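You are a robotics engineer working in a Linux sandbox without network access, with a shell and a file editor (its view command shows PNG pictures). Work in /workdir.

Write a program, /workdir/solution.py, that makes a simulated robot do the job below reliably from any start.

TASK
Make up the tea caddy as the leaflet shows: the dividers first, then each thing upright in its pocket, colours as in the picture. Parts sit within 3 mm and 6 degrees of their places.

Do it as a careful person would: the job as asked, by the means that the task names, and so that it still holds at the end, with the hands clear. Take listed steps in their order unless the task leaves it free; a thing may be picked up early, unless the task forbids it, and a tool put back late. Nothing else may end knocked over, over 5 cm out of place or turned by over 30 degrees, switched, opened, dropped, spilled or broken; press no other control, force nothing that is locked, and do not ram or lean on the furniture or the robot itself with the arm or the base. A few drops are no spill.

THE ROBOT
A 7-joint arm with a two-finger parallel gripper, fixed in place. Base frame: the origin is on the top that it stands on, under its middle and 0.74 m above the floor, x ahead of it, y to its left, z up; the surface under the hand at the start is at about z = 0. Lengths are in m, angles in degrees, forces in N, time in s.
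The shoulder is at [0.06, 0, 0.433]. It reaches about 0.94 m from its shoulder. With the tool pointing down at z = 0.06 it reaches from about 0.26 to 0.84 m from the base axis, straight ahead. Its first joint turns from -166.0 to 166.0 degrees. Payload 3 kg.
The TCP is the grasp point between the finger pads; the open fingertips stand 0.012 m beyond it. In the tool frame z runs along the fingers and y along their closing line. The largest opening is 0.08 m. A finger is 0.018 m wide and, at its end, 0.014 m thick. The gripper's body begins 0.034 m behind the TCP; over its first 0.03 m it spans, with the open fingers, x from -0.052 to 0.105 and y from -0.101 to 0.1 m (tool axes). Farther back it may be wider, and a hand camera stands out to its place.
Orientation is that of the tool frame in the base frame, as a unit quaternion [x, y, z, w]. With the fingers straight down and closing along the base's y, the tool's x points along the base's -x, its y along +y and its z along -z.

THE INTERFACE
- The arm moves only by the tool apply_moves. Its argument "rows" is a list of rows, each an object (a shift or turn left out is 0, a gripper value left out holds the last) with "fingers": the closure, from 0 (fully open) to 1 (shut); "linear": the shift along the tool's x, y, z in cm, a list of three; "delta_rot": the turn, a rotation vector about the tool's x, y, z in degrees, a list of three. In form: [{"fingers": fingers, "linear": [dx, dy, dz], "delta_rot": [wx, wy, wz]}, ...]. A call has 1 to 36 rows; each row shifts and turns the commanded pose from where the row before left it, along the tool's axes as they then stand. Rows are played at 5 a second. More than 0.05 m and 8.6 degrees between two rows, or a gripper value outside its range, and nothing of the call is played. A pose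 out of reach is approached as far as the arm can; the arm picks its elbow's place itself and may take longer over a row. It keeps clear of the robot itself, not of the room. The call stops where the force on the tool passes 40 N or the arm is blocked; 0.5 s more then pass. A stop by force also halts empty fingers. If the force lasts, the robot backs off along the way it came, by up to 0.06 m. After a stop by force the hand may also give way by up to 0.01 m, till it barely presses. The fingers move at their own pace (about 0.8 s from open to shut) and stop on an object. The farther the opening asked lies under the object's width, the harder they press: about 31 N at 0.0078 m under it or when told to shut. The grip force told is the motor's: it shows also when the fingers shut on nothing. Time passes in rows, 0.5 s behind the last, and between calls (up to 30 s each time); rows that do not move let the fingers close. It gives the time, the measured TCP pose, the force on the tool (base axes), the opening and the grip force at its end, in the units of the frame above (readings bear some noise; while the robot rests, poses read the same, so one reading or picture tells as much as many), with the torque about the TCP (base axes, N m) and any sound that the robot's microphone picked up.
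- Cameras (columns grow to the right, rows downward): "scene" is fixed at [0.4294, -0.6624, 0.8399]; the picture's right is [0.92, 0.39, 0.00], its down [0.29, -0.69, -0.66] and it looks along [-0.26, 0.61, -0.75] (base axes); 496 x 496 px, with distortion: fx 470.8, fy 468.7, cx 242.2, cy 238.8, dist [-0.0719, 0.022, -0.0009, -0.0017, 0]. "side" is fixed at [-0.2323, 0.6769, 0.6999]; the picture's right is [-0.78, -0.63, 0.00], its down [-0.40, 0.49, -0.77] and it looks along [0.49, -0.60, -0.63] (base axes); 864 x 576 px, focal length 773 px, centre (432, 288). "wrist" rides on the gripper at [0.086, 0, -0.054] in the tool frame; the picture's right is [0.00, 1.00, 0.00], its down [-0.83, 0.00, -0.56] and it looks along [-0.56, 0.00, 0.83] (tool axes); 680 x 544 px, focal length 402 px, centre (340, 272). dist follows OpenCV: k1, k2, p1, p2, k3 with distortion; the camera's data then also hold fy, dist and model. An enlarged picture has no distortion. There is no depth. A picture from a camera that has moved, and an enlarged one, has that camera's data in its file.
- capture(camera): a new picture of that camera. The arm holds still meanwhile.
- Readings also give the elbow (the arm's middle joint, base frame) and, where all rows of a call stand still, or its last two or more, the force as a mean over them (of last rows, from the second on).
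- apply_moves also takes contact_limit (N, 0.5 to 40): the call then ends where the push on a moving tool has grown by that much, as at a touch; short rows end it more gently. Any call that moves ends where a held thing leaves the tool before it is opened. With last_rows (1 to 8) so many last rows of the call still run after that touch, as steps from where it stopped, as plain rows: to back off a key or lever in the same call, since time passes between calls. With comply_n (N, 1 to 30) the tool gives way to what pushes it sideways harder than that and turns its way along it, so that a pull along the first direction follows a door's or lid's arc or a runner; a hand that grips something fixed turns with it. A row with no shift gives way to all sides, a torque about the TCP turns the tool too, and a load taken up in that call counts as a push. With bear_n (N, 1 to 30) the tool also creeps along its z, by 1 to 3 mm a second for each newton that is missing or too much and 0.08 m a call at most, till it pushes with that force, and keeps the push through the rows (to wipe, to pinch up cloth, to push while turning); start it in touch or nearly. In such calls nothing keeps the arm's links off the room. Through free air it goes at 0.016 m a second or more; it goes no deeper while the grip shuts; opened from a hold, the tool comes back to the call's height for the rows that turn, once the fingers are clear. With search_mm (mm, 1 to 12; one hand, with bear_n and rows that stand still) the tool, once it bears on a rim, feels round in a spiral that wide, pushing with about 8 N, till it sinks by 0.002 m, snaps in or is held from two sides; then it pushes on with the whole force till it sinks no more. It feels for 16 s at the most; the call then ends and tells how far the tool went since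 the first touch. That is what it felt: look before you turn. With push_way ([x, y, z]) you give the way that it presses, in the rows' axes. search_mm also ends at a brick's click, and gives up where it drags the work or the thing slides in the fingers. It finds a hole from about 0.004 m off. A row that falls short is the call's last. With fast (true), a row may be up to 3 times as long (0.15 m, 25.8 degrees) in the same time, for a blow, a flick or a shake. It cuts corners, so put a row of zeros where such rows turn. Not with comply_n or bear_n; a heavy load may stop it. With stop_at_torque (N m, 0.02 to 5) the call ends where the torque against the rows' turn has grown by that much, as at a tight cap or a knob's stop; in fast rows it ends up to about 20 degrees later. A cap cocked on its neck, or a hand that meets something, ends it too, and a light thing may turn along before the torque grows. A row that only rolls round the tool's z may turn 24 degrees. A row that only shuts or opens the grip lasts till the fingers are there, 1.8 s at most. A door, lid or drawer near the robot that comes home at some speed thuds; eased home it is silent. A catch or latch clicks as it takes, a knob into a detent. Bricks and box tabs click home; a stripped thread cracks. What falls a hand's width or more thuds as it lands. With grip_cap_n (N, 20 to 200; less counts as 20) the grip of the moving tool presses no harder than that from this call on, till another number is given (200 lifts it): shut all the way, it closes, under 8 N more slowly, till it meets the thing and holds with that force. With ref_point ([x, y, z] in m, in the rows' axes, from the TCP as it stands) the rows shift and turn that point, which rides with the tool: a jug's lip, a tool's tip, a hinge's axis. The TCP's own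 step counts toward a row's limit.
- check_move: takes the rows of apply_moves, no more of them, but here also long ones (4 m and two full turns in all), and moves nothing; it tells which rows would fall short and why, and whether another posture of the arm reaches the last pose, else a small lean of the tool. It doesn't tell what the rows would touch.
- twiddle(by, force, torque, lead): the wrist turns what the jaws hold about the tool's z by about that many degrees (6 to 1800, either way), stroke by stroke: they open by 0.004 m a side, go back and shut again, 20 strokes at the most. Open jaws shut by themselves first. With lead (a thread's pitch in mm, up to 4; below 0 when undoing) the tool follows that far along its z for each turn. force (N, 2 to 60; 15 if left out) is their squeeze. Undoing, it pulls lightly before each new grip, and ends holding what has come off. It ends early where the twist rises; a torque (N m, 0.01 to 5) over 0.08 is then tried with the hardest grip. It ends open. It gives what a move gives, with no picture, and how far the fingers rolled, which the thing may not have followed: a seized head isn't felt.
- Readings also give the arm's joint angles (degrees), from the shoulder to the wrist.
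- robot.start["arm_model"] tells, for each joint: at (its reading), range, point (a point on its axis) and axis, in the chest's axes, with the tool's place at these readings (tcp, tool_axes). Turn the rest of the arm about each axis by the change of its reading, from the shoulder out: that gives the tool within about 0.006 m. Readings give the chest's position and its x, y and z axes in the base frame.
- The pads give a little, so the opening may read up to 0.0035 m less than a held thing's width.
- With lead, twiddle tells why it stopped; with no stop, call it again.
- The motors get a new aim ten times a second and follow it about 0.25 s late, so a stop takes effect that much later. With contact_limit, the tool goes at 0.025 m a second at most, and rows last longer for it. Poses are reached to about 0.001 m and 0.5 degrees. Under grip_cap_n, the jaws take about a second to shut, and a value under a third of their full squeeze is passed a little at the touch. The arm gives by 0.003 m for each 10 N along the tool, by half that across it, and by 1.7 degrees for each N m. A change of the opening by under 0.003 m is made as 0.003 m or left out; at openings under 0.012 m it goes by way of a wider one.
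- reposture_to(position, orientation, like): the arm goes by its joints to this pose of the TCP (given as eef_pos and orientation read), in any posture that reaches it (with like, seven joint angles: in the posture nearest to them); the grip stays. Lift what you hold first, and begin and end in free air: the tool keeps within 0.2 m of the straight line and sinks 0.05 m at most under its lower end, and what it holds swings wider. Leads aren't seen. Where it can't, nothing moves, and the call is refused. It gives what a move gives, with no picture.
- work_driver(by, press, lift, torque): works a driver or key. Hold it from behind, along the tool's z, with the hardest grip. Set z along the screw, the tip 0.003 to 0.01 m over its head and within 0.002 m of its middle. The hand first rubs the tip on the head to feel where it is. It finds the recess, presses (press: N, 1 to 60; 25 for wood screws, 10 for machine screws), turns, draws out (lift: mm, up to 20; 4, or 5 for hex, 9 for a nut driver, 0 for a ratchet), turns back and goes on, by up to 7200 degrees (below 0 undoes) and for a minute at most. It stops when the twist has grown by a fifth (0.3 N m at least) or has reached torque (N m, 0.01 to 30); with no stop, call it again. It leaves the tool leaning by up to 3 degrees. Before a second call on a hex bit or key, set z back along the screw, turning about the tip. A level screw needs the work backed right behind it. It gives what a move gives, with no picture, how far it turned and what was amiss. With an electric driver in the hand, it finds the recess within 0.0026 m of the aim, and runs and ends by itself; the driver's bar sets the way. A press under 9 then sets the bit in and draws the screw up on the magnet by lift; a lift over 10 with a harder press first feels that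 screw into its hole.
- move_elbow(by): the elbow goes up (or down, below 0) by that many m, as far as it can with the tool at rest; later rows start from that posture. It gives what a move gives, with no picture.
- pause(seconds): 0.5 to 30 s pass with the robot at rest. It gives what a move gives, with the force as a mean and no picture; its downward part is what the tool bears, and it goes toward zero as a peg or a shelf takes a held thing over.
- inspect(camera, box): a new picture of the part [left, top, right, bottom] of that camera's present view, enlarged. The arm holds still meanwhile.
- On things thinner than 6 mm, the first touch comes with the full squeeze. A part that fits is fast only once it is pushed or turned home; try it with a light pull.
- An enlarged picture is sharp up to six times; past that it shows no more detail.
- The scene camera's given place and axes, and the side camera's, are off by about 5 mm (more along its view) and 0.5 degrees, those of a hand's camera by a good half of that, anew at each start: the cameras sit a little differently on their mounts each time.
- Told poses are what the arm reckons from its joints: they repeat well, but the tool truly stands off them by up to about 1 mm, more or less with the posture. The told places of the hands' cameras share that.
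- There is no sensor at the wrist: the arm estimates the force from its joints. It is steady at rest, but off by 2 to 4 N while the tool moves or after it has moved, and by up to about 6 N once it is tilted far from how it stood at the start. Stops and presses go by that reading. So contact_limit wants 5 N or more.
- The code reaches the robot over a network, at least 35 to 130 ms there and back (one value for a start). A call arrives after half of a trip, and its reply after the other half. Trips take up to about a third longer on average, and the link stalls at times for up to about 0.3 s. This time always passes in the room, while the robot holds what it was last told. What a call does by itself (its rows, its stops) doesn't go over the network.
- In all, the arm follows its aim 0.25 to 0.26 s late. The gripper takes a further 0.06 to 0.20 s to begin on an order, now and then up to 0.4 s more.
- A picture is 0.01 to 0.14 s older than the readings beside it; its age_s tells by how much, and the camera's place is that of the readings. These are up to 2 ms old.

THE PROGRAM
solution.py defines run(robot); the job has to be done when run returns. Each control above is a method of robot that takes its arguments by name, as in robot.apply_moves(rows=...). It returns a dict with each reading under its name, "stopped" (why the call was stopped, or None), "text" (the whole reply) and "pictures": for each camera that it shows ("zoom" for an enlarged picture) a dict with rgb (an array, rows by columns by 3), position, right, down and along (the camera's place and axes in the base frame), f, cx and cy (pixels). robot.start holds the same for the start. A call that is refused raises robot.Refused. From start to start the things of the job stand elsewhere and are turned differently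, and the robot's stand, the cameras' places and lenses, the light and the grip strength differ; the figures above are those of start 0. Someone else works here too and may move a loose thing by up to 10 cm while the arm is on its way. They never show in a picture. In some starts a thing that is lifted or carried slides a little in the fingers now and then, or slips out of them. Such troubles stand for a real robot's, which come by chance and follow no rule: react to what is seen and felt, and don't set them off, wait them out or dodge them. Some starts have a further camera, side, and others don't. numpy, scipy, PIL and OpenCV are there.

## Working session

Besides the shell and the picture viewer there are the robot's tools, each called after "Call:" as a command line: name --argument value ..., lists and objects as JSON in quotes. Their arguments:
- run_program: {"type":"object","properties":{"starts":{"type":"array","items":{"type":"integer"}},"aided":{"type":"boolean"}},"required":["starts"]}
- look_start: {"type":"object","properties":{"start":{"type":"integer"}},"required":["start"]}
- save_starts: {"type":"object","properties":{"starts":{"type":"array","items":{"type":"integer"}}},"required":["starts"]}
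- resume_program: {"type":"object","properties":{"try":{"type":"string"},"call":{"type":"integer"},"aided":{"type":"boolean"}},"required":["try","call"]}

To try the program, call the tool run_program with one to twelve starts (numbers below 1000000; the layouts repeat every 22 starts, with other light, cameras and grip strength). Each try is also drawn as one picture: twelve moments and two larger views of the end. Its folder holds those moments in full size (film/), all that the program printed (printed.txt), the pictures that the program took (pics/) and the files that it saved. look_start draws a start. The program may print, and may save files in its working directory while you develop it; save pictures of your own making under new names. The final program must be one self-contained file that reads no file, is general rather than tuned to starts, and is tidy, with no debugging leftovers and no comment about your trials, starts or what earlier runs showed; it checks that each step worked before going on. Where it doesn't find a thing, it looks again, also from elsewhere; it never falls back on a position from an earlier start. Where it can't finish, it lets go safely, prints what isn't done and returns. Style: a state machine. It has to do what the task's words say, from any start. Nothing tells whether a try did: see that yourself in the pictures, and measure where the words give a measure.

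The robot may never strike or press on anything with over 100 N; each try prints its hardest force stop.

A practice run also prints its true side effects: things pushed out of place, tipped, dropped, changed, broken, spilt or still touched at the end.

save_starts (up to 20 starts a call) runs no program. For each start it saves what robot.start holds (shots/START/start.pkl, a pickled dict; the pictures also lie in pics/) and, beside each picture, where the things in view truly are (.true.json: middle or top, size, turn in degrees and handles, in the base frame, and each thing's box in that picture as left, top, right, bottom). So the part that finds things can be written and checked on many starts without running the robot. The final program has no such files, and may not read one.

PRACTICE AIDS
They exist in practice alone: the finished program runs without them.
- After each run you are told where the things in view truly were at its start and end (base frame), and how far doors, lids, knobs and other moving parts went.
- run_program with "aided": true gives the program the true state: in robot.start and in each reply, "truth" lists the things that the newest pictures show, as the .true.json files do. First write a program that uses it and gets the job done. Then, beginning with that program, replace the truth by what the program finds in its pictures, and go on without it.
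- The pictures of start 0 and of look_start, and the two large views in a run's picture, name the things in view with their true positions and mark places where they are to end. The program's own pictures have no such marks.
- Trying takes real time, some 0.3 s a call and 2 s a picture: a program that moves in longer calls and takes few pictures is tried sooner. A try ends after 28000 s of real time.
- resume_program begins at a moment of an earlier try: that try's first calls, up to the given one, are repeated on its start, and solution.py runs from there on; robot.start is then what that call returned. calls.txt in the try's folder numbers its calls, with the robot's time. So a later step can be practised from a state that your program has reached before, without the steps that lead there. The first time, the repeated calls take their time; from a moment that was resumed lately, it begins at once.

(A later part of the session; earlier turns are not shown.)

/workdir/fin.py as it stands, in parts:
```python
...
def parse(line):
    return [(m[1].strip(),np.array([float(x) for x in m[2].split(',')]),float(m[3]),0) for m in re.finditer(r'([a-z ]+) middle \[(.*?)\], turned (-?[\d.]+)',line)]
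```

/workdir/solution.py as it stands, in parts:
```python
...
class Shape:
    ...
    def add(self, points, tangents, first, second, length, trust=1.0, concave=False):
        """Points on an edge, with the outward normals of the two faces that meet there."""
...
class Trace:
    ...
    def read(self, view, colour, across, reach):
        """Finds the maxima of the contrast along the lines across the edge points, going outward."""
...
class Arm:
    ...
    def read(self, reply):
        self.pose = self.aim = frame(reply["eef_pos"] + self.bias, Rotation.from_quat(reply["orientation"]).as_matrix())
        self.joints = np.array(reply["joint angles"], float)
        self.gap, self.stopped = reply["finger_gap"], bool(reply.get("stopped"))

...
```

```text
truly, at the end (base frame, m): tea caddy middle [0.298, 0.151, 0.016], turned -94.0 degrees; long divider middle [0.305, 0.15, 0.021], turned -94.0 degrees; sugar pot lid middle [0.272, 0.152, 0.057], turned 86.0 degrees; short divider middle [0.302, 0.208, 0.021], turned -4.0 degrees; short divider middle [0.293, 0.093, 0.021], turned -4.0 degrees; purple coffee pod middle [0.332, 0.148, 0.044], turned 174.0 degrees; gold coffee pod middle [0.335, 0.182, 0.044], turned 156.0 degrees; teal coffee pod middle [0.329, 0.112, 0.044], turned -25.0 degrees; sugar pot middle [0.271, 0.153, 0.03], turned -95.0 degrees; pod block middle [0.333, 0.148, 0.027], turned -94.0 degrees; tea cup middle [0.277, 0.245, 0.041], turned 41.0 degrees; tea cup middle [0.263, 0.061, 0.041], turned -20.0 degrees; mint tea carton middle [0.327, 0.072, 0.042], turned 85.0 degrees; breakfast tea carton middle [0.341, 0.255, 0.042], turned -94.0 degrees; camomile tea carton middle [0.338, 0.224, 0.042], turned 86.0 degrees; jasmine tea carton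 middle [0.324, 0.04, 0.042], turned -95.0 degrees
                                                                                                                                                                                                                                                                                                                                                                                                                                                                              
                                                                                                                                                                                                                                                                                                                                                                                                                                                                                                                                                                                                                                                                                                                                                                                                                                                                                                                                                                                                                                                                                                                                                                                                                                                                                                                                                                                                                                                                                                                                                                                                                                                                                                                                                                                                                                                                                                                                                              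                                                                                                                 

END calls 488 pics 172 t=625 cpu=64

start 427: the program ran to its end; ended at 614 s after 462 calls; force stops 0; side effects: none; picture: runs/047_start427/film.png
truly, at the start (base frame, m): tea caddy middle [0.315, -0.056, 0.016], turned 81.0 degrees; long divider middle [0.381, 0.274, 0.015], turned -87.0 degrees; sugar pot lid middle [0.305, 0.2, 0.018], turned -87.0 degrees; short divider middle [0.327, 0.336, 0.015], turned -87.0 degrees; short divider middle [0.277, 0.333, 0.015], turned -87.0 degrees; purple coffee pod middle [0.112, -0.423, 0.016], turned -156.0 degrees; gold coffee pod middle [0.298, -0.438, 0.02], turned 92.0 degrees; teal coffee pod middle [0.127, -0.492, 0.016], turned 158.0 degrees; sugar pot middle [0.205, 0.194, 0.024], turned -87.0 degrees; pod block middle [0.198, 0.326, 0.021], turned -87.0 degrees; tea cup middle [0.273, -0.27, 0.035], turned -90.0 degrees; tea cup middle [0.273, -0.36, 0.035], turned -90.0 degrees; mint tea carton middle [0.178, -0.409, 0.036], turned -14.0 degrees; breakfast tea carton middle [0.38, -0.434, 0.036], turned 159.0 degrees; camomile tea carton middle [0.37, -0.259, 0.036], turned -90.0 degrees; jasmine tea carton middle [0.37, -0.323, 0.036], turned -90.0 degrees
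truly, at the end (base frame, m): tea caddy middle [0.315, -0.056, 0.016], turned 81.0 degrees; long divider middle [0.308, -0.055, 0.021], turned -99.0 degrees; sugar pot lid middle [0.341, -0.06, 0.057], turned -99.0 degrees; short divider middle [0.306, -0.113, 0.021], turned 171.0 degrees; short divider middle [0.324, 0.001, 0.021], turned 171.0 degrees; purple coffee pod middle [0.282, -0.05, 0.044], turned -61.0 degrees; gold coffee pod middle [0.276, -0.085, 0.044], turned -7.0 degrees; teal coffee pod middle [0.288, -0.015, 0.044], turned -106.0 degrees; sugar pot middle [0.341, -0.06, 0.03], turned 81.0 degrees; pod block middle [0.282, -0.05, 0.027], turned -99.0 degrees; tea cup middle [0.327, -0.152, 0.041], turned -54.0 degrees; tea cup middle [0.356, 0.031, 0.041], turned -84.0 degrees; mint tea carton middle [0.293, 0.026, 0.042], turned -99.0 degrees; breakfast tea carton middle [0.264, -0.157, 0.042], turned 81.0 degrees; camomile tea carton middle [0.269, -0.126, 0.042], turned -99.0 degrees; jasmine tea carton middle [0.298, 0.057, 0.042], turned -99.0 degrees
                                                                                                                                                                                                                                                                                                                                                                                                                                                                              
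                                                                                                                                                                                                                                                                                                                                                                                                                                                                                                                                                                                                                                                                                                                                                                                                                                                                                                                                                                                                                                                                                                                                                                                                                                                                                                                                                                                                                                                                                                                                                                                                                                                                                                                                                                                                                                                                                                                                                                                                                                                                               

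END calls 462 pics 161 t=614 cpu=58

start 428: the program ran to its end; ended at 663 s after 479 calls; force stops 0; side effects: none; picture: runs/047_start428/film.png
truly, at the start (base frame, m): tea caddy middle [0.308, 0.143, 0.016], turned 95.0 degrees; long divider middle [0.389, 0.472, 0.015], turned -89.0 degrees; sugar pot lid middle [0.31, 0.4, 0.018], turned -89.0 degrees; short divider middle [0.337, 0.536, 0.015], turned -89.0 degrees; short divider middle [0.287, 0.535, 0.015], turned -89.0 degrees; purple coffee pod middle [0.19, -0.155, 0.02], turned -90.0 degrees; gold coffee pod middle [0.123, -0.268, 0.016], turned -127.0 degrees; teal coffee pod middle [0.111, -0.204, 0.016], turned -138.0 degrees; sugar pot middle [0.21, 0.397, 0.024], turned -89.0 degrees; pod block middle [0.207, 0.529, 0.021], turned -89.0 degrees; tea cup middle [0.273, -0.07, 0.035], turned -90.0 degrees; tea cup middle [0.251, -0.162, 0.035], turned -90.0 degrees; mint tea carton middle [0.3, -0.257, 0.036], turned -79.0 degrees; breakfast tea carton middle [0.37, -0.187, 0.036], turned -90.0 degrees; camomile tea carton middle [0.37, -0.059, 0.036], turned -90.0 degrees; jasmine tea carton middle [0.37, -0.123, 0.036], turned -90.0 degrees
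truly, at the end (base frame, m): tea caddy middle [0.308, 0.143, 0.016], turned 95.0 degrees; long divider middle [0.301, 0.142, 0.021], turned -85.0 degrees; sugar pot lid middle [0.335, 0.145, 0.057], turned -85.0 degrees; short divider middle [0.304, 0.2, 0.021], turned -176.0 degrees; short divider middle [0.313, 0.085, 0.021], turned -176.0 degrees; purple coffee pod middle [0.274, 0.14, 0.044], turned -71.0 degrees; gold coffee pod middle [0.277, 0.105, 0.044], turned -15.0 degrees; teal coffee pod middle [0.273, 0.176, 0.044], turned -44.0 degrees; sugar pot middle [0.335, 0.145, 0.03], turned -85.0 degrees; pod block middle [0.275, 0.14, 0.027], turned 95.0 degrees; tea cup middle [0.342, 0.052, 0.041], turned -25.0 degrees; tea cup middle [0.328, 0.237, 0.041], turned 154.0 degrees; mint tea carton middle [0.267, 0.217, 0.042], turned 95.0 degrees; breakfast tea carton middle [0.282, 0.033, 0.042], turned 95.0 degrees; camomile tea carton middle [0.28, 0.064, 0.042], turned -86.0 degrees; jasmine tea carton middle [0.265, 0.248, 0.042], turned 95.0 degrees
                                                                                                                                                                                                                                                                                                                                                                                                                                                                              
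                                                                                                                                                                                                                                                                                                                                                                                                                                                                                                                                                                                                                                                                                                                                                                                                                                                                                                                                                                                                                                                                                                                                                                                                                                                                                                                                                                                                                                                                                                                                                                                                                                                                                                                                                                                                                                                                                                                                                                                                                                                                               

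END calls 479 pics 172 t=663 cpu=75

start 429: the program ran to its end; ended at 588 s after 460 calls; force stops 0; side effects: none; picture: runs/047_start429/film.png
truly, at the start (base frame, m): tea caddy middle [0.305, 0.045, 0.016], turned -98.0 degrees; long divider middle [0.384, 0.379, 0.015], turned -88.0 degrees; sugar pot lid middle [0.306, 0.306, 0.018], turned -88.0 degrees; short divider middle [0.332, 0.442, 0.015], turned -88.0 degrees; short divider middle [0.282, 0.44, 0.015], turned -88.0 degrees; purple coffee pod middle [0.11, -0.387, 0.016], turned 54.0 degrees; gold coffee pod middle [0.19, -0.318, 0.02], turned -81.0 degrees; teal coffee pod middle [0.125, -0.253, 0.016], turned 102.0 degrees; sugar pot middle [0.206, 0.303, 0.024], turned -88.0 degrees; pod block middle [0.202, 0.435, 0.021], turned -88.0 degrees; tea cup middle [0.241, -0.166, 0.035], turned 64.0 degrees; tea cup middle [0.273, -0.26, 0.035], turned -90.0 degrees; mint tea carton middle [0.264, -0.372, 0.036], turned 85.0 degrees; breakfast tea carton middle [0.334, -0.334, 0.036], turned 176.0 degrees; camomile tea carton middle [0.37, -0.159, 0.036], turned -90.0 degrees; jasmine tea carton middle [0.37, -0.223, 0.036], turned -90.0 degrees
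truly, at the end (base frame, m): tea caddy middle [0.305, 0.045, 0.016], turned -98.0 degrees; long divider middle [0.313, 0.044, 0.021], turned -98.0 degrees; sugar pot lid middle [0.279, 0.048, 0.057], turned -98.0 degrees; short divider middle [0.314, 0.102, 0.021], turned -8.0 degrees; short divider middle [0.297, -0.012, 0.021], turned -8.0 degrees; purple coffee pod middle [0.34, 0.04, 0.044], turned -164.0 degrees; gold coffee pod middle [0.345, 0.074, 0.044], turned 16.0 degrees; teal coffee pod middle [0.335, 0.004, 0.044], turned 154.0 degrees; sugar pot middle [0.279, 0.048, 0.03], turned -98.0 degrees; pod block middle [0.34, 0.04, 0.027], turned -98.0 degrees; tea cup middle [0.29, 0.141, 0.041], turned -168.0 degrees; tea cup middle [0.265, -0.043, 0.041], turned -158.0 degrees; mint tea carton middle [0.329, -0.037, 0.042], turned -98.0 degrees; breakfast tea carton middle [0.355, 0.149, 0.042], turned -98.0 degrees; camomile tea carton middle [0.35, 0.117, 0.042], turned 82.0 degrees; jasmine tea carton middle [0.325, -0.068, 0.042], turned -98.0 degrees
                                                                                                                                                                                                                                                                                                                                                                                                                                                                              
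                                                                                                                                                                                                                                                                                                                                                                                                                                                                                                                                                                                                                                                                                                                                                                                                                                                                                                                                                                                                                                                                                                                                                                                                                                                                                                                                                                                                                                                                                                                                                                                                                                                                                                                                                                                                                                                                                                                                                                                                                                                                               

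END calls 460 pics 165 t=587 cpu=63

start 430: the program ran to its end; ended at 661 s after 518 calls; force stops 0; side effects: none; picture: runs/047_start430/film.png
truly, at the start (base frame, m): tea caddy middle [0.303, 0.165, 0.016], turned -90.0 degrees; long divider middle [0.39, 0.455, 0.015], turned -90.0 degrees; sugar pot lid middle [0.31, 0.385, 0.018], turned -90.0 degrees; short divider middle [0.34, 0.52, 0.015], turned -90.0 degrees; short divider middle [0.29, 0.52, 0.015], turned -90.0 degrees; purple coffee pod middle [0.29, -0.265, 0.02], turned -64.0 degrees; gold coffee pod middle [0.123, -0.258, 0.016], turned -150.0 degrees; teal coffee pod middle [0.213, -0.192, 0.02], turned -2.0 degrees; sugar pot middle [0.21, 0.385, 0.024], turned -90.0 degrees; pod block middle [0.21, 0.517, 0.021], turned -90.0 degrees; tea cup middle [0.273, -0.07, 0.035], turned -90.0 degrees; tea cup middle [0.273, -0.16, 0.035], turned -90.0 degrees; mint tea carton middle [0.207, -0.269, 0.036], turned -81.0 degrees; breakfast tea carton middle [0.381, -0.191, 0.036], turned -160.0 degrees; camomile tea carton middle [0.37, -0.059, 0.036], turned -90.0 degrees; jasmine tea carton middle [0.37, -0.123, 0.036], turned -90.0 degrees
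truly, at the end (base frame, m): tea caddy middle [0.303, 0.165, 0.016], turned -90.0 degrees; long divider middle [0.311, 0.165, 0.021], turned -90.0 degrees; sugar pot lid middle [0.276, 0.165, 0.057], turned -90.0 degrees; short divider middle [0.303, 0.108, 0.021], turned 0.0 degrees; short divider middle [0.303, 0.224, 0.021], turned 0.0 degrees; purple coffee pod middle [0.338, 0.165, 0.044], turned 41.0 degrees; gold coffee pod middle [0.339, 0.2, 0.044], turned -75.0 degrees; teal coffee pod middle [0.338, 0.129, 0.044], turned 87.0 degrees; sugar pot middle [0.276, 0.166, 0.03], turned -90.0 degrees; pod block middle [0.339, 0.165, 0.027], turned -90.0 degrees; tea cup middle [0.276, 0.258, 0.041], turned 45.0 degrees; tea cup middle [0.275, 0.073, 0.041], turned -12.0 degrees; mint tea carton middle [0.338, 0.09, 0.042], turned 90.0 degrees; breakfast tea carton middle [0.338, 0.275, 0.042], turned -90.0 degrees; camomile tea carton middle [0.339, 0.243, 0.042], turned 90.0 degrees; jasmine tea carton middle [0.338, 0.057, 0.042], turned 90.0 degrees
                                                                                                                                                                                                                                                                                                                                                                                                                                                                              
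                                                                                                                                                                                                                                                                                                                                                                                                                                                                                                                                                                                                                                                                                                                                                                                                                                                                                                                                                                                                                                                                                                                                                                                                                                                                                                                                                                                                                                                                                                                                                                                                                                                                                                                                                                                                                                                                                                                                                                                                                                                                               

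END calls 518 pics 178 t=661 cpu=71

start 431: the program ran to its end; ended at 592 s after 481 calls; force stops 0; side effects: none; picture: runs/047_start431/film.png
truly, at the start (base frame, m): tea caddy middle [0.319, 0.156, 0.016], turned -86.0 degrees; long divider middle [0.39, 0.455, 0.015], turned -90.0 degrees; sugar pot lid middle [0.31, 0.385, 0.018], turned -90.0 degrees; short divider middle [0.34, 0.52, 0.015], turned -90.0 degrees; short divider middle [0.29, 0.52, 0.015], turned -90.0 degrees; purple coffee pod middle [0.278, -0.226, 0.02], turned -149.0 degrees; gold coffee pod middle [0.19, -0.255, 0.02], turned -90.0 degrees; teal coffee pod middle [0.19, -0.205, 0.02], turned -90.0 degrees; sugar pot middle [0.21, 0.385, 0.024], turned -90.0 degrees; pod block middle [0.21, 0.517, 0.021], turned -90.0 degrees; tea cup middle [0.244, -0.051, 0.035], turned 44.0 degrees; tea cup middle [0.273, -0.16, 0.035], turned -90.0 degrees; mint tea carton middle [0.355, -0.206, 0.036], turned -98.0 degrees; breakfast tea carton middle [0.116, -0.262, 0.032], turned -70.0 degrees; camomile tea carton middle [0.37, -0.059, 0.036], turned -90.0 degrees; jasmine tea carton middle [0.37, -0.123, 0.036], turned -90.0 degrees
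truly, at the end (base frame, m): tea caddy middle [0.319, 0.156, 0.016], turned -86.0 degrees; long divider middle [0.326, 0.156, 0.021], turned -86.0 degrees; sugar pot lid middle [0.292, 0.154, 0.057], turned -86.0 degrees; short divider middle [0.314, 0.214, 0.021], turned 4.0 degrees; short divider middle [0.323, 0.098, 0.021], turned 4.0 degrees; purple coffee pod middle [0.353, 0.159, 0.044], turned -56.0 degrees; gold coffee pod middle [0.351, 0.194, 0.044], turned 109.0 degrees; teal coffee pod middle [0.357, 0.124, 0.044], turned -101.0 degrees; sugar pot middle [0.293, 0.154, 0.03], turned -86.0 degrees; pod block middle [0.353, 0.159, 0.027], turned -86.0 degrees; tea cup middle [0.286, 0.246, 0.041], turned -147.0 degrees; tea cup middle [0.298, 0.061, 0.041], turned -41.0 degrees; mint tea carton middle [0.359, 0.08, 0.042], turned -86.0 degrees; breakfast tea carton middle [0.346, 0.266, 0.042], turned -86.0 degrees; camomile tea carton middle [0.348, 0.234, 0.042], turned -86.0 degrees; jasmine tea carton middle [0.361, 0.049, 0.042], turned -86.0 degrees
                                                                                                                                                                                                                                                                                                                                                                                                                                                                              
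                                                                                                                                                                                                                                                                                                                                                                                                                                                                                                                                                                                                                                                                                                                                                                                                                                                                                                                                                                                                                                                                                                                                                                                                                                                                                                                                                                                                                                                                                                                                                                                                                                                                                                                                                                                                                                                                                                                                                                                                                                                                               

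END calls 481 pics 162 t=592 cpu=61

start 432: the program ran to its end; ended at 593 s after 470 calls; force stops 0; side effects: none; picture: runs/047_start432/film.png
truly, at the start (base frame, m): tea caddy middle [0.28, -0.073, 0.016], turned -130.0 degrees; long divider middle [0.598, 0.046, 0.015], turned -135.0 degrees; sugar pot lid middle [0.492, 0.035, 0.019], turned -123.0 degrees; short divider middle [0.608, 0.127, 0.015], turned -135.0 degrees; short divider middle [0.573, 0.163, 0.015], turned -135.0 degrees; purple coffee pod middle [-0.043, -0.208, 0.016], turned -131.0 degrees; gold coffee pod middle [0.035, -0.389, 0.02], turned 70.0 degrees; teal coffee pod middle [-0.002, -0.272, 0.02], turned 158.0 degrees; sugar pot middle [0.421, 0.124, 0.024], turned -135.0 degrees; pod block middle [0.514, 0.217, 0.021], turned -135.0 degrees; tea cup middle [0.144, -0.243, 0.035], turned -135.0 degrees; tea cup middle [0.093, -0.327, 0.035], turned -60.0 degrees; mint tea carton middle [0.074, -0.442, 0.036], turned -162.0 degrees; breakfast tea carton middle [0.129, -0.394, 0.036], turned -135.0 degrees; camomile tea carton middle [0.22, -0.303, 0.036], turned -135.0 degrees; jasmine tea carton middle [0.175, -0.349, 0.036], turned -135.0 degrees
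truly, at the end (base frame, m): tea caddy middle [0.311, -0.097, 0.016], turned -129.0 degrees; long divider middle [0.316, -0.102, 0.021], turned 51.0 degrees; sugar pot lid middle [0.288, -0.079, 0.057], turned -129.0 degrees; short divider middle [0.347, -0.052, 0.021], turned -39.0 degrees; short divider middle [0.274, -0.141, 0.021], turned -39.0 degrees; purple coffee pod middle [0.339, -0.119, 0.044], turned -4.0 degrees; gold coffee pod middle [0.361, -0.091, 0.044], turned 150.0 degrees; teal coffee pod middle [0.315, -0.147, 0.044], turned -110.0 degrees; sugar pot middle [0.289, -0.079, 0.03], turned 51.0 degrees; pod block middle [0.338, -0.119, 0.027], turned -129.0 degrees; tea cup middle [0.348, -0.007, 0.041], turned -54.0 degrees; tea cup middle [0.231, -0.152, 0.041], turned -70.0 degrees; mint tea carton middle [0.29, -0.177, 0.042], turned -129.0 degrees; breakfast tea carton middle [0.406, -0.034, 0.042], turned -129.0 degrees; camomile tea carton middle [0.385, -0.06, 0.042], turned -129.0 degrees; jasmine tea carton middle [0.268, -0.203, 0.042], turned -129.0 degrees
                                                                                                                                                                                                                                                                                                                                                                                                                                                                              
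                                                                                                                                                                                                                                                                                                                                                                                                                                                                                                                                                                                                                                                                                                                                                                                                                                                                                                                                                                                                                                                                                                                                                                                                                                                                                                                                                                                                                                                                                                                                                                                                                                                                                                                                                                                                                                                                                                                                                                                                                                                                               

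END calls 470 pics 165 t=592 cpu=59

start 433: the program ran to its end; ended at 631 s after 490 calls; force stops 0; side effects: none; picture: runs/047_start433/film.png
truly, at the start (base frame, m): tea caddy middle [0.295, -0.005, 0.016], turned -86.0 degrees; long divider middle [0.39, 0.305, 0.015], turned -90.0 degrees; sugar pot lid middle [0.31, 0.235, 0.018], turned -90.0 degrees; short divider middle [0.34, 0.37, 0.015], turned -90.0 degrees; short divider middle [0.29, 0.37, 0.015], turned -90.0 degrees; purple coffee pod middle [0.242, -0.396, 0.02], turned -119.0 degrees; gold coffee pod middle [0.112, -0.412, 0.016], turned -76.0 degrees; teal coffee pod middle [0.113, -0.321, 0.016], turned -176.0 degrees; sugar pot middle [0.21, 0.235, 0.024], turned -90.0 degrees; pod block middle [0.21, 0.367, 0.021], turned -90.0 degrees; tea cup middle [0.24, -0.221, 0.035], turned 96.0 degrees; tea cup middle [0.273, -0.31, 0.035], turned -90.0 degrees; mint tea carton middle [0.37, -0.401, 0.036], turned -90.0 degrees; breakfast tea carton middle [0.37, -0.337, 0.036], turned -90.0 degrees; camomile tea carton middle [0.37, -0.209, 0.036], turned -90.0 degrees; jasmine tea carton middle [0.37, -0.273, 0.036], turned -90.0 degrees
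truly, at the end (base frame, m): tea caddy middle [0.295, -0.005, 0.016], turned -86.0 degrees; long divider middle [0.303, -0.004, 0.021], turned -85.0 degrees; sugar pot lid middle [0.269, -0.006, 0.057], turned 94.0 degrees; short divider middle [0.29, 0.053, 0.021], turned 4.0 degrees; short divider middle [0.3, -0.062, 0.021], turned 4.0 degrees; purple coffee pod middle [0.33, -0.001, 0.044], turned 95.0 degrees; gold coffee pod middle [0.328, 0.034, 0.044], turned -72.0 degrees; teal coffee pod middle [0.333, -0.037, 0.044], turned -52.0 degrees; sugar pot middle [0.268, -0.007, 0.03], turned -86.0 degrees; pod block middle [0.33, -0.002, 0.027], turned -86.0 degrees; tea cup middle [0.261, 0.085, 0.041], turned 146.0 degrees; tea cup middle [0.275, -0.099, 0.041], turned -176.0 degrees; mint tea carton middle [0.335, -0.078, 0.042], turned -86.0 degrees; breakfast tea carton middle [0.321, 0.107, 0.042], turned -86.0 degrees; camomile tea carton middle [0.323, 0.075, 0.042], turned -86.0 degrees; jasmine tea carton middle [0.338, -0.11, 0.042], turned -86.0 degrees
                                                                                                                                                                                                                                                                                                                                                                                                                                                                              
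                                                                                                                                                                                                                                                                                                                                                                                                                                                                                                                                                                                                                                                                                                                                                                                                                                                                                                                                                                                                                                                                                                                                                                                                                                                                                                                                                                                                                                                                                                                                                                                                                                                                                                                                                                                                                                                                                                                                                                                                                                                                               

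END calls 490 pics 169 t=630 cpu=64

start 434: the program ran to its end; ended at 568 s after 451 calls; force stops 0; side effects: none; picture: runs/047_start434/film.png
truly, at the start (base frame, m): tea caddy middle [0.281, -0.055, 0.016], turned -83.0 degrees; long divider middle [0.39, 0.255, 0.015], turned -90.0 degrees; sugar pot lid middle [0.31, 0.185, 0.018], turned -90.0 degrees; short divider middle [0.34, 0.32, 0.015], turned -90.0 degrees; short divider middle [0.29, 0.32, 0.015], turned -90.0 degrees; purple coffee pod middle [0.19, -0.355, 0.02], turned -90.0 degrees; gold coffee pod middle [0.112, -0.355, 0.016], turned 178.0 degrees; teal coffee pod middle [0.334, -0.456, 0.02], turned 117.0 degrees; sugar pot middle [0.21, 0.185, 0.024], turned -90.0 degrees; pod block middle [0.21, 0.317, 0.021], turned -90.0 degrees; tea cup middle [0.273, -0.27, 0.035], turned -90.0 degrees; tea cup middle [0.262, -0.36, 0.035], turned -27.0 degrees; mint tea carton middle [0.265, -0.452, 0.036], turned 178.0 degrees; breakfast tea carton middle [0.37, -0.387, 0.036], turned -90.0 degrees; camomile tea carton middle [0.37, -0.259, 0.036], turned -90.0 degrees; jasmine tea carton middle [0.37, -0.323, 0.036], turned -90.0 degrees
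truly, at the end (base frame, m): tea caddy middle [0.281, -0.055, 0.016], turned -83.0 degrees; long divider middle [0.289, -0.054, 0.021], turned -83.0 degrees; sugar pot lid middle [0.256, -0.058, 0.057], turned -82.0 degrees; short divider middle [0.273, 0.003, 0.021], turned 7.0 degrees; short divider middle [0.289, -0.113, 0.021], turned 7.0 degrees; purple coffee pod middle [0.316, -0.05, 0.044], turned -23.0 degrees; gold coffee pod middle [0.312, -0.015, 0.044], turned -70.0 degrees; teal coffee pod middle [0.321, -0.085, 0.044], turned 33.0 degrees; sugar pot middle [0.256, -0.058, 0.03], turned -82.0 degrees; pod block middle [0.316, -0.05, 0.027], turned -83.0 degrees; tea cup middle [0.242, 0.035, 0.041], turned 142.0 degrees; tea cup middle [0.266, -0.15, 0.041], turned 71.0 degrees; mint tea carton middle [0.325, -0.128, 0.042], turned -82.0 degrees; breakfast tea carton middle [0.302, 0.058, 0.042], turned -83.0 degrees; camomile tea carton middle [0.305, 0.027, 0.042], turned -82.0 degrees; jasmine tea carton middle [0.329, -0.159, 0.042], turned -82.0 degrees
                                                                                                                                                                                                                                                                                                                                                                                                                                                                              
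                                                                                                                                                                                                                                                                                                                                                                                                                                                                                                                                                                                                                                                                                                                                                                                                                                                                                                                                                                                                                                                                                                                                                                                                                                                                                                                                                                                                                                                                                                                                                                                                                                                                                                                                                                                                                                                                                                                                                                                                                                                                               

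END calls 451 pics 160 t=568 cpu=64

start 435: the program ran to its end; ended at 760 s after 559 calls; force stops 0; side effects: none; picture: runs/047_start435/film.png
truly, at the start (base frame, m): tea caddy middle [0.272, -0.053, 0.016], turned -79.0 degrees; long divider middle [0.39, 0.255, 0.015], turned -90.0 degrees; sugar pot lid middle [0.31, 0.185, 0.018], turned -90.0 degrees; short divider middle [0.34, 0.32, 0.015], turned -90.0 degrees; short divider middle [0.29, 0.32, 0.015], turned -90.0 degrees; purple coffee pod middle [0.306, -0.468, 0.02], turned -78.0 degrees; gold coffee pod middle [0.384, -0.468, 0.02], turned 168.0 degrees; teal coffee pod middle [0.114, -0.471, 0.016], turned 157.0 degrees; sugar pot middle [0.21, 0.185, 0.024], turned -90.0 degrees; pod block middle [0.21, 0.317, 0.021], turned -90.0 degrees; tea cup middle [0.269, -0.258, 0.035], turned 24.0 degrees; tea cup middle [0.273, -0.36, 0.035], turned -90.0 degrees; mint tea carton middle [0.12, -0.392, 0.032], turned 137.0 degrees; breakfast tea carton middle [0.364, -0.406, 0.036], turned 114.0 degrees; camomile tea carton middle [0.37, -0.259, 0.036], turned -90.0 degrees; jasmine tea carton middle [0.37, -0.323, 0.036], turned -90.0 degrees
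truly, at the end (base frame, m): tea caddy middle [0.31, -0.045, 0.016], turned -79.0 degrees; long divider middle [0.317, -0.044, 0.021], turned -79.0 degrees; sugar pot lid middle [0.284, -0.05, 0.057], turned -79.0 degrees; short divider middle [0.299, 0.012, 0.021], turned 11.0 degrees; short divider middle [0.321, -0.102, 0.021], turned 11.0 degrees; purple coffee pod middle [0.344, -0.039, 0.044], turned 8.0 degrees; gold coffee pod middle [0.337, -0.004, 0.044], turned -38.0 degrees; teal coffee pod middle [0.35, -0.073, 0.044], turned -42.0 degrees; sugar pot middle [0.285, -0.05, 0.03], turned -79.0 degrees; pod block middle [0.343, -0.038, 0.027], turned 101.0 degrees; tea cup middle [0.266, 0.041, 0.041], turned -161.0 degrees; tea cup middle [0.301, -0.141, 0.041], turned 40.0 degrees; mint tea carton middle [0.359, -0.114, 0.042], turned 101.0 degrees; breakfast tea carton middle [0.324, 0.069, 0.042], turned 101.0 degrees; camomile tea carton middle [0.329, 0.038, 0.042], turned -79.0 degrees; jasmine tea carton middle [0.364, -0.145, 0.042], turned -79.0 degrees
                                                                                                                                                                                                                                                                                                                                                                                                                                                                              
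                                                                                                                                                                                                                                                                                                                                                                                                                                                                                                                                                                                                                                                                                                                                                                                                                                                                                                                                                                                                                                                                                                                                                                                                                                                                                                                                                                                                                                                                                                                                                                                                                                                                                                                                                                                                                                                                                                                                                                                                                                                                               

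END calls 559 pics 193 t=760 cpu=70
```

```bash
cd /workdir; grep -H "^FINAL" runs/047*/printed.txt | cut -c1-170; python3 summ.py runs/047* | grep -v "caddy sup \[0.4" | grep -v "held sup\|None\|made up\|FINAL\|END calls\|circles 1.2@19.8$" | cut -c1-150; cat fin.py
```

```text
runs/047_start421/printed.txt:FINAL OK worst 1.8
runs/047_start425/printed.txt:FINAL OK worst 1.6
runs/047_start426/printed.txt:FINAL OK worst 2.1
runs/047_start427/printed.txt:FINAL OK worst 1.8
runs/047_start428/printed.txt:FINAL OK worst 2.8
runs/047_start429/printed.txt:FINAL OK worst 1.5
runs/047_start430/printed.txt:FINAL OK worst 1.8
runs/047_start431/printed.txt:FINAL OK worst 1.8
runs/047_start432/printed.txt:FINAL OK worst 2.0
runs/047_start433/printed.txt:FINAL OK worst 1.6
runs/047_start434/printed.txt:FINAL OK worst 2.1
runs/047_start435/printed.txt:FINAL OK worst 1.8
== runs/047_start421
   FIND  #23 t=30 cpu=19
   INSERT gold pod #210 circles 1.2@13.8
   APPROACH green carton #336 |  p117 green carton sup [0.79 0.85] len 303 moved [-0.49 0.11 -2.38 0.22] err [ 0.04 -0.68 -0.78] yaw -0.50 tilt 0.18/0
   APPROACH left cup #416 |  p147 left cup sup [0.09 0.12] len 375 moved [0. 0. 0. 0.] err [60.13 40.68 -0.98] yaw 0.00 tilt 0.22/0
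   APPROACH left cup #416 > left cup: not where it was 
   FIND  #421 t=551 cpu=54
== runs/047_start425
   FIND  #23 t=29 cpu=18
   APPROACH gold pod #192 |  p67 gold pod sup [0.11 0.14] len 100 moved [0. 0. 0. 0.] err [ -6.16 -41.49 -1.04] yaw 0.00 tilt 0.01/0
   APPROACH gold pod #192 > gold pod: not where it was 
   FIND  #201 t=287 cpu=32
== runs/047_start426
   FIND  #24 t=32 cpu=18
   RELEASE right cup #471 |  p168 right cup sup [0.42 0.42] len 390 moved [0. 0. 0. 0.] err [-0.2 0.87 -0.34] yaw 0.00 tilt 0.24/0
== runs/047_start427
== runs/047_start428
   plan right cup grip [ 0.  0. 60.] yaw 105 lean -0 cost 184 spot
== runs/047_start429
   APPROACH pod block #110 |  p40 pod block sup [0.09 0.1 ] len 522 moved [0. 0. 0. 0.] err [-28.5 14.52 -1.26] yaw 0.91 tilt 0.15/0
   APPROACH pod block #110 > pod block: not where it was 
   FIND  #119 t=162 cpu=24
== runs/047_start430
   FIND  #23 t=29 cpu=17
   APPROACH green carton #336 |  p120 green carton sup [0.46 0.47] len 303 moved [1.98 1.01 0.38 0.01] err [-1.03 1.52 -1.7 ] yaw -0.76 tilt 0.05/0
   APPROACH right cup #448 |  p161 right cup sup [0.09 0.11] len 385 moved [0. 0. 0. 0.] err [-27.96 69.73 0.38] yaw 0.00 tilt 0.06/0
   APPROACH right cup #448 > right cup: not where it was 
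   FIND  #456 t=581 cpu=59
== runs/047_start431
== runs/047_start432
   plan caddy grip [ 0. 64. 32.] yaw 360 lean 12 cost 185 spot
   SLIDE caddy #32 t=61 cpu=18
   GRASP long divider #43 | #44 apply_moves stopped: stopped in row 6: touch z=0.0248 F=[0.1, 0.9, 0.1] gap=0.0269
   APPROACH purple pod #148 |  p51 purple pod sup [0.7 0.77] len 95 moved [-2.39 -0.38 -0.38 0. ] err [ 1.32 -0.58 1.27] yaw 0.00 tilt 0.01/0
== runs/047_start433
   FIND  #23 t=31 cpu=18
== runs/047_start434
== runs/047_start435
   FIND  #23 t=31 cpu=17
   plan caddy grip [ 0. 64. 32.] yaw 180 lean 12 cost 216 spot
   SLIDE caddy #58 t=94 cpu=20
   APPROACH pod block #153 |  p52 pod block sup [0.07 0.1 ] len 531 moved [0. 0. 0. 0.] err [-29.86 5.24 -1.2 ] yaw 0.16 tilt 0.11/0
   APPROACH pod block #153 > pod block: not where it was 
   FIND  #162 t=226 cpu=25
   GRASP pod block #175 | #180 apply_moves stopped: stopped in row 4: the held thing left the tool; the commanded pose is now the measured one z=0.106
   GRASP pod block #175 > pod block: it did not come up 
   FIND  #182 t=252 cpu=26
   GRASP right cup #502 | #507 apply_moves stopped: stopped in row 4: the held thing left the tool; the commanded pose is now the measured one z=0.134
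   GRASP right cup #502 > right cup: it did not come up 
   FIND  #509 t=686 cpu=62
# verdict from a run's "truly, at the end" line (pasted or found in the run folder)
import re,sys,glob,numpy as np
from lib import *
exec(open('exp/trace.py').read().split('def run(robot)')[0].split('LOG = []')[1])
def parse(line):
    return [(m[1].strip(),np.array([float(x) for x in m[2].split(',')]),float(m[3]),0) for m in re.finditer(r'([a-z ]+) middle \[(.*?)\], turned (-?[\d.]+)',line)]
```

```bash
cd /workdir; ./build.sh; cat build.sh; sed -n 1,40p src/00_head.py; sed -n 414,610p src/80_job.py; cat src/70_arm.py; python3 -m pyflakes solution.py 2>&1 | head
```

```text
#!/bin/bash
# usage: build.sh [exp file]; with an exp file its run() replaces the real one
cd /workdir; cat src/*.py > lib.py; cat lib.py $1 > solution.py; python3 -c "import ast;ast.parse(open('solution.py').read())"
"""Makes up the tea caddy as its leaflet shows.

Things are found and measured in the pictures of the hand camera, by fitting
the edges of their shapes.  A state machine takes each of them through
locate, grasp, carry, insert and verify.  Lengths are in m, angles in degrees.
"""
from dataclasses import dataclass, field, replace
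from enum import Enum, auto
from functools import cache, cached_property
from itertools import chain, compress, islice, pairwise, product
from typing import NamedTuple

import cv2
import numpy as np
from scipy import linalg, ndimage
from scipy.spatial.transform import Rotation

MM = 0.001
X, Y, Z = np.eye(3)


# ---------------------------------------------------------------- geometry

def turn(axis, degrees):
    """Rotation matrices about the x (0), y (1) or z (2) axis."""
    angle = np.radians(np.asarray(degrees, float))
    i, j = (axis + 1) % 3, (axis + 2) % 3
    out = np.zeros(angle.shape + (3, 3))
    out[..., axis, axis] = 1
    out[..., i, i] = out[..., j, j] = np.cos(angle)
    out[..., j, i] = np.sin(angle)
    out[..., i, j] = -np.sin(angle)
    return out


def frame(position=(0, 0, 0), rotation=np.eye(3)):
    out = np.eye(4)
    out[:3, :3], out[:3, 3] = rotation, position
    return out

        return self.put_aside("no way to its place")

    def put_aside(self, reason):
        """Sends the held part to a free spot instead, to be gripped anew."""
        transfer, part = self.transfer, self.transfer.part
        print(f"{part.name}: {reason}")
        part.setbacks += 1
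        part.bad_grips.append(transfer.grip)
        spots = self.table.spots_for(part, lying=tilt_of(transfer.target) > FALLEN)
        if not spots or part.setbacks > MOST_SETBACKS + 3:
            return State.RETIRE
        transfer.spot, transfer.misses = spots[(part.setbacks - 1) % len(spots)], 0
        self.arm.rise_to(transfer.station.above[2, 3])
        return State.CARRY

    def measure(self):
        """Measures the held part and the caddy in one picture; False if the caddy is needed and gone."""
        view = self.look()
        return self.transfer.spot is not None or self.track(self.table.caddy, view)

    def sidestep(self):
        """The small shift that gives the part most room on its way down past its neighbours."""
        transfer = self.transfer
        foot = moved(transfer.target, surface_points(transfer.part.shape.solids[:1], 0.008) * (1, 1, 0))
        shifts = lattice([0, -2.5, 2.5], [0, -2.5, 2.5], [0]) * MM
        points = foot + shifts[:, None] + (transfer.depth + 2 * HOVER) * Z
        room = least_gap(self.table.solids(transfer.part), points).min(1)
        return shifts[np.argmax(np.minimum(room, 3 * MM) - 0.1 * np.abs(shifts).sum(1))]

    def align(self):
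        """Lowers the part to just over its pocket, correcting its way by the pictures."""
        arm, transfer = self.arm, self.transfer
        expected = transfer.target
        if not self.measure() and transfer.misses < MOST_MISSES // 2:
            transfer.misses += 1
            self.table.caddy.lose()
            return State.FIND
        if distance(expected, transfer.target)[0] > 8 * MM:
            return State.CARRY
        aside, hover = self.sidestep(), transfer.depth + HOVER
        for height in (transfer.foot_heights(arm.pose).min() - HOVER, hover, hover):
            free = arm.go(shifted(transfer.tool_at(max(height, hover)), aside), touch=TOUCH)
            if not self.gripping():
                return self.dropped()
            if not free:
                return self.missed()
            if height == hover:
                reached = transfer.tool_at(hover)
                self.measure()
                wanted = transfer.tool_at(hover)
                if corner_error(transfer.part.shape, reached @ transfer.in_hand, wanted @ transfer.in_hand) < MM:
                    break
        return State.INSERT

    def missed(self):
        """Lifts the part off what it has caught on, to try again."""
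        transfer, holder, caddy = self.transfer, self.transfer.part.holder, self.table.caddy
        self.arm.rise_to(transfer.station.above[2, 3])
        if not self.gripping():
            return self.dropped()
        self.look(HELD_PIVOTED)
        if transfer.spot is None and holder is not caddy:
            for view in self.views_from(raised_views(transfer.station.above)[-1:]):
                if self.track(caddy, view):
                    self.track(holder, view)
        transfer.misses += 1
        return State.CARRY if transfer.misses < MOST_MISSES else self.put_aside("it does not go in")

    def give(self, free):
        """How far over its aim the arm holds each corner of the part."""
        return self.transfer.foot_heights(self.arm.look(free).tool) - self.transfer.foot_heights(self.arm.aim)

    def ease_to(self, height, slack):
        """Presses the part lightly down to a height; while something holds it up, it circles, wider and deeper.

        The slack is the arm's give while the part hangs free.  False if the part stays caught or shifts in
        the fingers; a divider may tip, since the floor levels it again.
        """
        def caught():
            return give.max() > MM or min(np.ptp(give), np.ptp(give - slack)) > 0.5 * MM

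        arm, transfer = self.arm, self.transfer
        arm.go(transfer.tool_at(height), 2 * MM)
        give, before = self.give(free=False), transfer.in_hand
        if not caught():
            return True
        for radius in CIRCLES:
            arm.circle(transfer.tool_at(height - radius + CIRCLES[0]), radius)
            give = self.give(free=False)
            if not caught():
                break
        if transfer.part.shape not in DIVIDERS:
            self.look(HELD_PIVOTED, free=False)
        return give.max() < 1.3 * MM and transfer.slide_since(before) < 3 * MM

    def insert(self):
        """Feels the part into its pocket and lowers it until it stands on the floor."""
        arm, transfer = self.arm, self.transfer
        if not arm.go(transfer.tool_at(transfer.depth + HOVER / 2), touch=2 * TOUCH):
            return self.missed()
        slack, height = self.give(free=True), transfer.depth
        for _ in range(3):
            if not self.ease_to(height - PRESS, slack):
                break
            arm.go(transfer.tool_at(-PRESS), 2 * MM, TOUCH)
            height = transfer.foot_heights(arm.pose).mean()
            if height < min(4 * MM, transfer.depth / 2) and self.gripping():
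                self.centre_holder(height)
                return State.RELEASE
        return self.missed()

    def centre_holder(self, height):
        """Uses the inserted part to draw its holder back, if that has been pushed aside in its own pocket."""
        holder = self.transfer.part.holder
        if self.transfer.spot is None and holder.seated and not holder.in_place(holder.pose, 1.5 * MM):
            holder.seat = holder.place
            self.arm.go(self.transfer.tool_at(height))

    def let_go(self):
        """Opens the fingers, again and again if they stick to the part; whether they have come free."""
        for _ in range(MOST_OPENINGS):
            self.arm.set_gap(self.transfer.grip.loose)
            if not self.gripping():
                return True
        return False

    def release(self):
        """Lets go, draws the hand back and checks that the part has stayed in its place."""
        arm, transfer, part = self.arm, self.transfer, self.transfer.part
        if not self.let_go():
            arm.set_gap(transfer.grip.asked, transfer.grip.squeeze)
            return self.missed()
        transfer.in_hand = None
        arm.rise_to(transfer.station.above[2, 3])
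        part.pose = transfer.target @ transfer.spin
        views = chain([self.look()], self.views_from(close_views(part.pose[:3, 3], 0.3, (0, 70, -70))))
        view = next((view for view in views if self.track(part, view, tilt=1.5)), None)
        if view is None:
            return self.setback("not where it was put", lost=True)
        if transfer.spot is None:
            self.track(self.table.caddy, view)
            if not part.settle():
                return self.setback("not in its place")
        return State.CHOOSE

    def stand_up(self):
        """Sets a fallen part down, tipped as its grip has it, and lets go; it is then looked for anew."""
        arm, transfer, part = self.arm, self.transfer, self.transfer.part
        self.look(HELD_PIVOTED)
        clearance = part.shape.heights(part.pose).min() - part.shape.heights(transfer.spot).min()
        drop = min(clearance, arm.aim[2, 3] - transfer.station.pose[2, 3] + 3 * MM)
        arm.go(shifted(arm.aim, -drop * Z), touch=TOUCH)
        arm.set_gap(transfer.grip.loose)
        arm.go(arm.aim @ frame(-0.03 * Z), 0.01)
        part.pose = transfer.spot
        return self.setback("set down, to be gripped anew", lost=True)

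    # Finishing

    def inspect(self):
        """Looks over the caddy from several sides; a part that no view confirms in its place is taken up again."""
        table, caddy = self.table, self.table.caddy
        doubtful = {part: [] for part in table.parts if part.seated and not table.model(part).riders}
        self.arm.rise_to(0.16)
        for view in self.views_from(close_views(caddy.pose[:3, 3], 0.33, (0, 70, -70))):
            for part in list(doubtful) if self.track(caddy, view) else ():
                seen = table.sight(part, view, doubt(0.8, 0.5, 1.0, 0.4))
                if seen.support > SEEN and part.in_place(seen.pose, 3 * MM):
                    del doubtful[part]
                elif seen.length > 0.06:
                    doubtful[part].append(self.locate(part, view, 1.0))
        state = State.RETIRE
        for part, sightings in doubtful.items():
            seen = max(sightings, key=lambda sighting: sighting.support, default=None)
            if seen and (seen.support < UNSEEN or not part.in_place(seen.pose, 3 * MM)):
                print(f"{part.name}: it has left its place")
                part.lose()
                part.pose = seen.pose if seen.support > SEEN else None
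                part.setbacks, state = part.setbacks + 2, State.CHOOSE
        return state

    def retire(self):
        """Lets go of anything that is held, lifts the hand clear and reports."""
        if self.holding:
            lowest = self.transfer.part.shape.heights(self.arm.pose @ self.transfer.in_hand).min()
            self.arm.go(shifted(self.arm.pose, -lowest * Z), 5 * MM, TOUCH)
            self.arm.set_gap(self.transfer.grip.loose)
        self.arm.rise_to(0.2)
        undone = [part.name for part in self.table.parts if not part.seated]
        print("Not in place: " + ", ".join(undone) if undone else "The tea caddy is made up.")
        return State.DONE


def run(robot):
    Job(robot).run()
# --------------------------------------------------------------------- arm

LEAST_ROW = 3 * MM
SHORTEST_HOP, LONGEST_HOP = 10, 75
TOUCH = 8.0
NO_LOAD = np.empty((0, 3))


def row_between(start, end):
    step = inverse(start) @ end
    return {"linear": (100 * step[:3, 3]).tolist(),
            "delta_rot": Rotation.from_matrix(step[:3, :3]).as_rotvec(degrees=True).tolist()}


class Arm:
    """The robot's controls.

    Its pose is kept in the same reckoning as that of the hand camera.  Its aim is the pose that it
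    was last told, from which the next rows go on.
    """

    def __init__(self, robot):
        self.robot, self.mount, self.bias, self.casts = robot, MOUNT, np.zeros(3), []
        self.read(robot.start)

    def read(self, reply):
        self.pose = self.aim = frame(reply["eef_pos"] + self.bias, Rotation.from_quat(reply["orientation"]).as_matrix())
        self.joints = np.array(reply["joint angles"], float)
        self.gap, self.stopped = reply["finger_gap"], bool(reply.get("stopped"))

    def call(self, control, **arguments):
        """Whether a moving control ran to its end."""
        self.stopped = False
        try:
            self.read(control(**arguments))
        except self.robot.Refused:
            return False
        return not self.stopped

    def look(self, free=True):
        """A white-balanced view from the hand camera; while the hand is free, it also shows where the aim is."""
        picture = self.robot.capture(camera="wrist")["pictures"]["wrist"]
        axes = np.column_stack([picture["right"], picture["down"], picture["along"]])
        tool = frame(picture["position"], Rotation.from_matrix(axes).as_matrix()) @ inverse(MOUNT)
        self.bias = self.bias + 0.2 * (tool - self.pose)[:3, 3]
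        self.pose, self.aim = tool, shifted(self.aim, 0.3 * free * (tool - self.aim)[:3, 3])
        view = View(picture, tool, self.gap, self.mount)
        self.casts.append(view.cast())
        view.image *= USUAL_CAST / np.mean(self.casts, 0)
        return view

    def play(self, path, fingers=None, **limits):
        """Takes the tool through poses, a row for each; whether it got to the last."""
        rows = [row_between(a, b) for a, b in pairwise([self.aim] + path)]
        if fingers is not None:
            rows[0]["fingers"] = fingers
        shift, angle = np.inf, np.inf
        if self.call(self.robot.apply_moves, rows=rows, **{name: value for name, value in limits.items() if value}):
            shift, angle = distance(self.pose, path[-1])
        if shift < 4 * MM and angle < 2:
            self.aim = path[-1]
        return self.aim is path[-1]

    def set_gap(self, gap, squeeze=FULL_SQUEEZE):
        return self.play([self.aim] * 2, float(np.clip(1 - gap / WIDEST, 0, 1)), grip_cap_n=squeeze)

    def go(self, goal, step=0.02, touch=None):
        """Moves straight to a pose, or up to a touch.  The arm ignores tiny rows, so those go by way of a hop."""
        length, angle = distance(self.aim, goal)
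        count = int(np.clip(np.ceil(max(length / step, angle / 5)), 1, 35))
        hop = length < LEAST_ROW
        end = shifted(goal, 1.3 * LEAST_ROW * Z) if hop else goal
        path = [between(self.aim, end, share) for share in np.linspace(0, 1, count + 1)[1:]]
        start, way = self.aim, (goal - self.aim)[:3, 3]
        arrived = self.play(path + [goal] if hop else path, contact_limit=touch)
        if self.stopped and not hop:
            self.aim = between(start, goal, (self.pose - start)[:3, 3] @ way / length ** 2)
        return arrived

    def circle(self, middle, radius):
        """Moves the tool round a level circle and back to its middle."""
        steps = np.arange(1, 14)
        radii = radius * np.minimum(1, np.minimum(steps, steps[-1] - steps) / 1.5)
        return self.play([shifted(middle, offset) for offset in turn(2, 36 * steps) @ X * radii[:, None]])

    def rise_to(self, height):
        return height < self.pose[2, 3] + LEAST_ROW or self.go(shifted(self.aim, (height - self.aim[2, 3]) * Z))

    def hop(self, start, end):
        """Goes from one posture to another by the joints; a way that is long, or is refused, is taken in halves."""
        length, pose = joint_distance(start, end), Postures(end).pose()
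        if length < LONGEST_HOP:
            if self.call(self.robot.reposture_to, position=(pose[:3, 3] - self.bias).tolist(),
                         orientation=Rotation.from_matrix(pose[:3, :3]).as_quat().tolist(), like=end.tolist()):
                self.aim = pose
                return True
            if self.stopped or length < SHORTEST_HOP:
                return False
        return self.hop(start, (start + end) / 2) and self.hop((start + end) / 2, end)

    def swing(self, station, tall, load=NO_LOAD, most_tilt=180):
        """Brings the tool above a station, in the best of its postures that a clear route leads to."""
        for attempt, rank in enumerate((0, 1, 0, 3, 0, 6)):
            posture = station.nearest(self.joints, rank + 1)[0][-1]
            vias = route(self.joints, posture, tall, load, most_tilt, attempt)
            if vias is not None and all(self.hop(*ends) for ends in pairwise([self.joints, *vias, posture])):
                return self.go(station.above)
            if self.stopped:
                break
        return False
python3.13: No module named pyflakes
```

```bash
cd /workdir; python3 - <<'EOF'
import ast,re,collections
s=open('solution.py').read(); t=ast.parse(s)
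names=set()
for n in ast.walk(t):
    if isinstance(n,(ast.FunctionDef,ast.ClassDef)): names.add(n.name)
    elif isinstance(n,ast.alias): names.add(n.asname or n.name)
    elif isinstance(n,ast.Name) and isinstance(n.ctx,ast.Store): names.add(n.id)
    elif isinstance(n,ast.Attribute) and isinstance(n.ctx,ast.Store): names.add(n.attr)
c=collections.Counter(re.findall(r'\w+',s))
print([n for n in names if c[n]<2])
print(len(s.splitlines()), re.findall(r'open\(|pickle|truth|debug|TODO',s))
print([l.strip() for l in s.splitlines() if 'print(' in l])
EOF
cp solution.py old/final_v13.py; md5sum solution.py
```

```text
['inspect', 'stand_up', 'find', 'survey', 'release', 'align', 'approach', 'choose']
2231 []
['print(f"{part.name}: {reason}")', 'print(f"{part.name}: {reason}")', 'print(f"{part.name}: it has left its place")', 'print("Not in place: " + ", ".join(undone) if undone else "The tea caddy is made up.")']
f69c4e5efcb95d70488cda12a51dab75  solution.py
```

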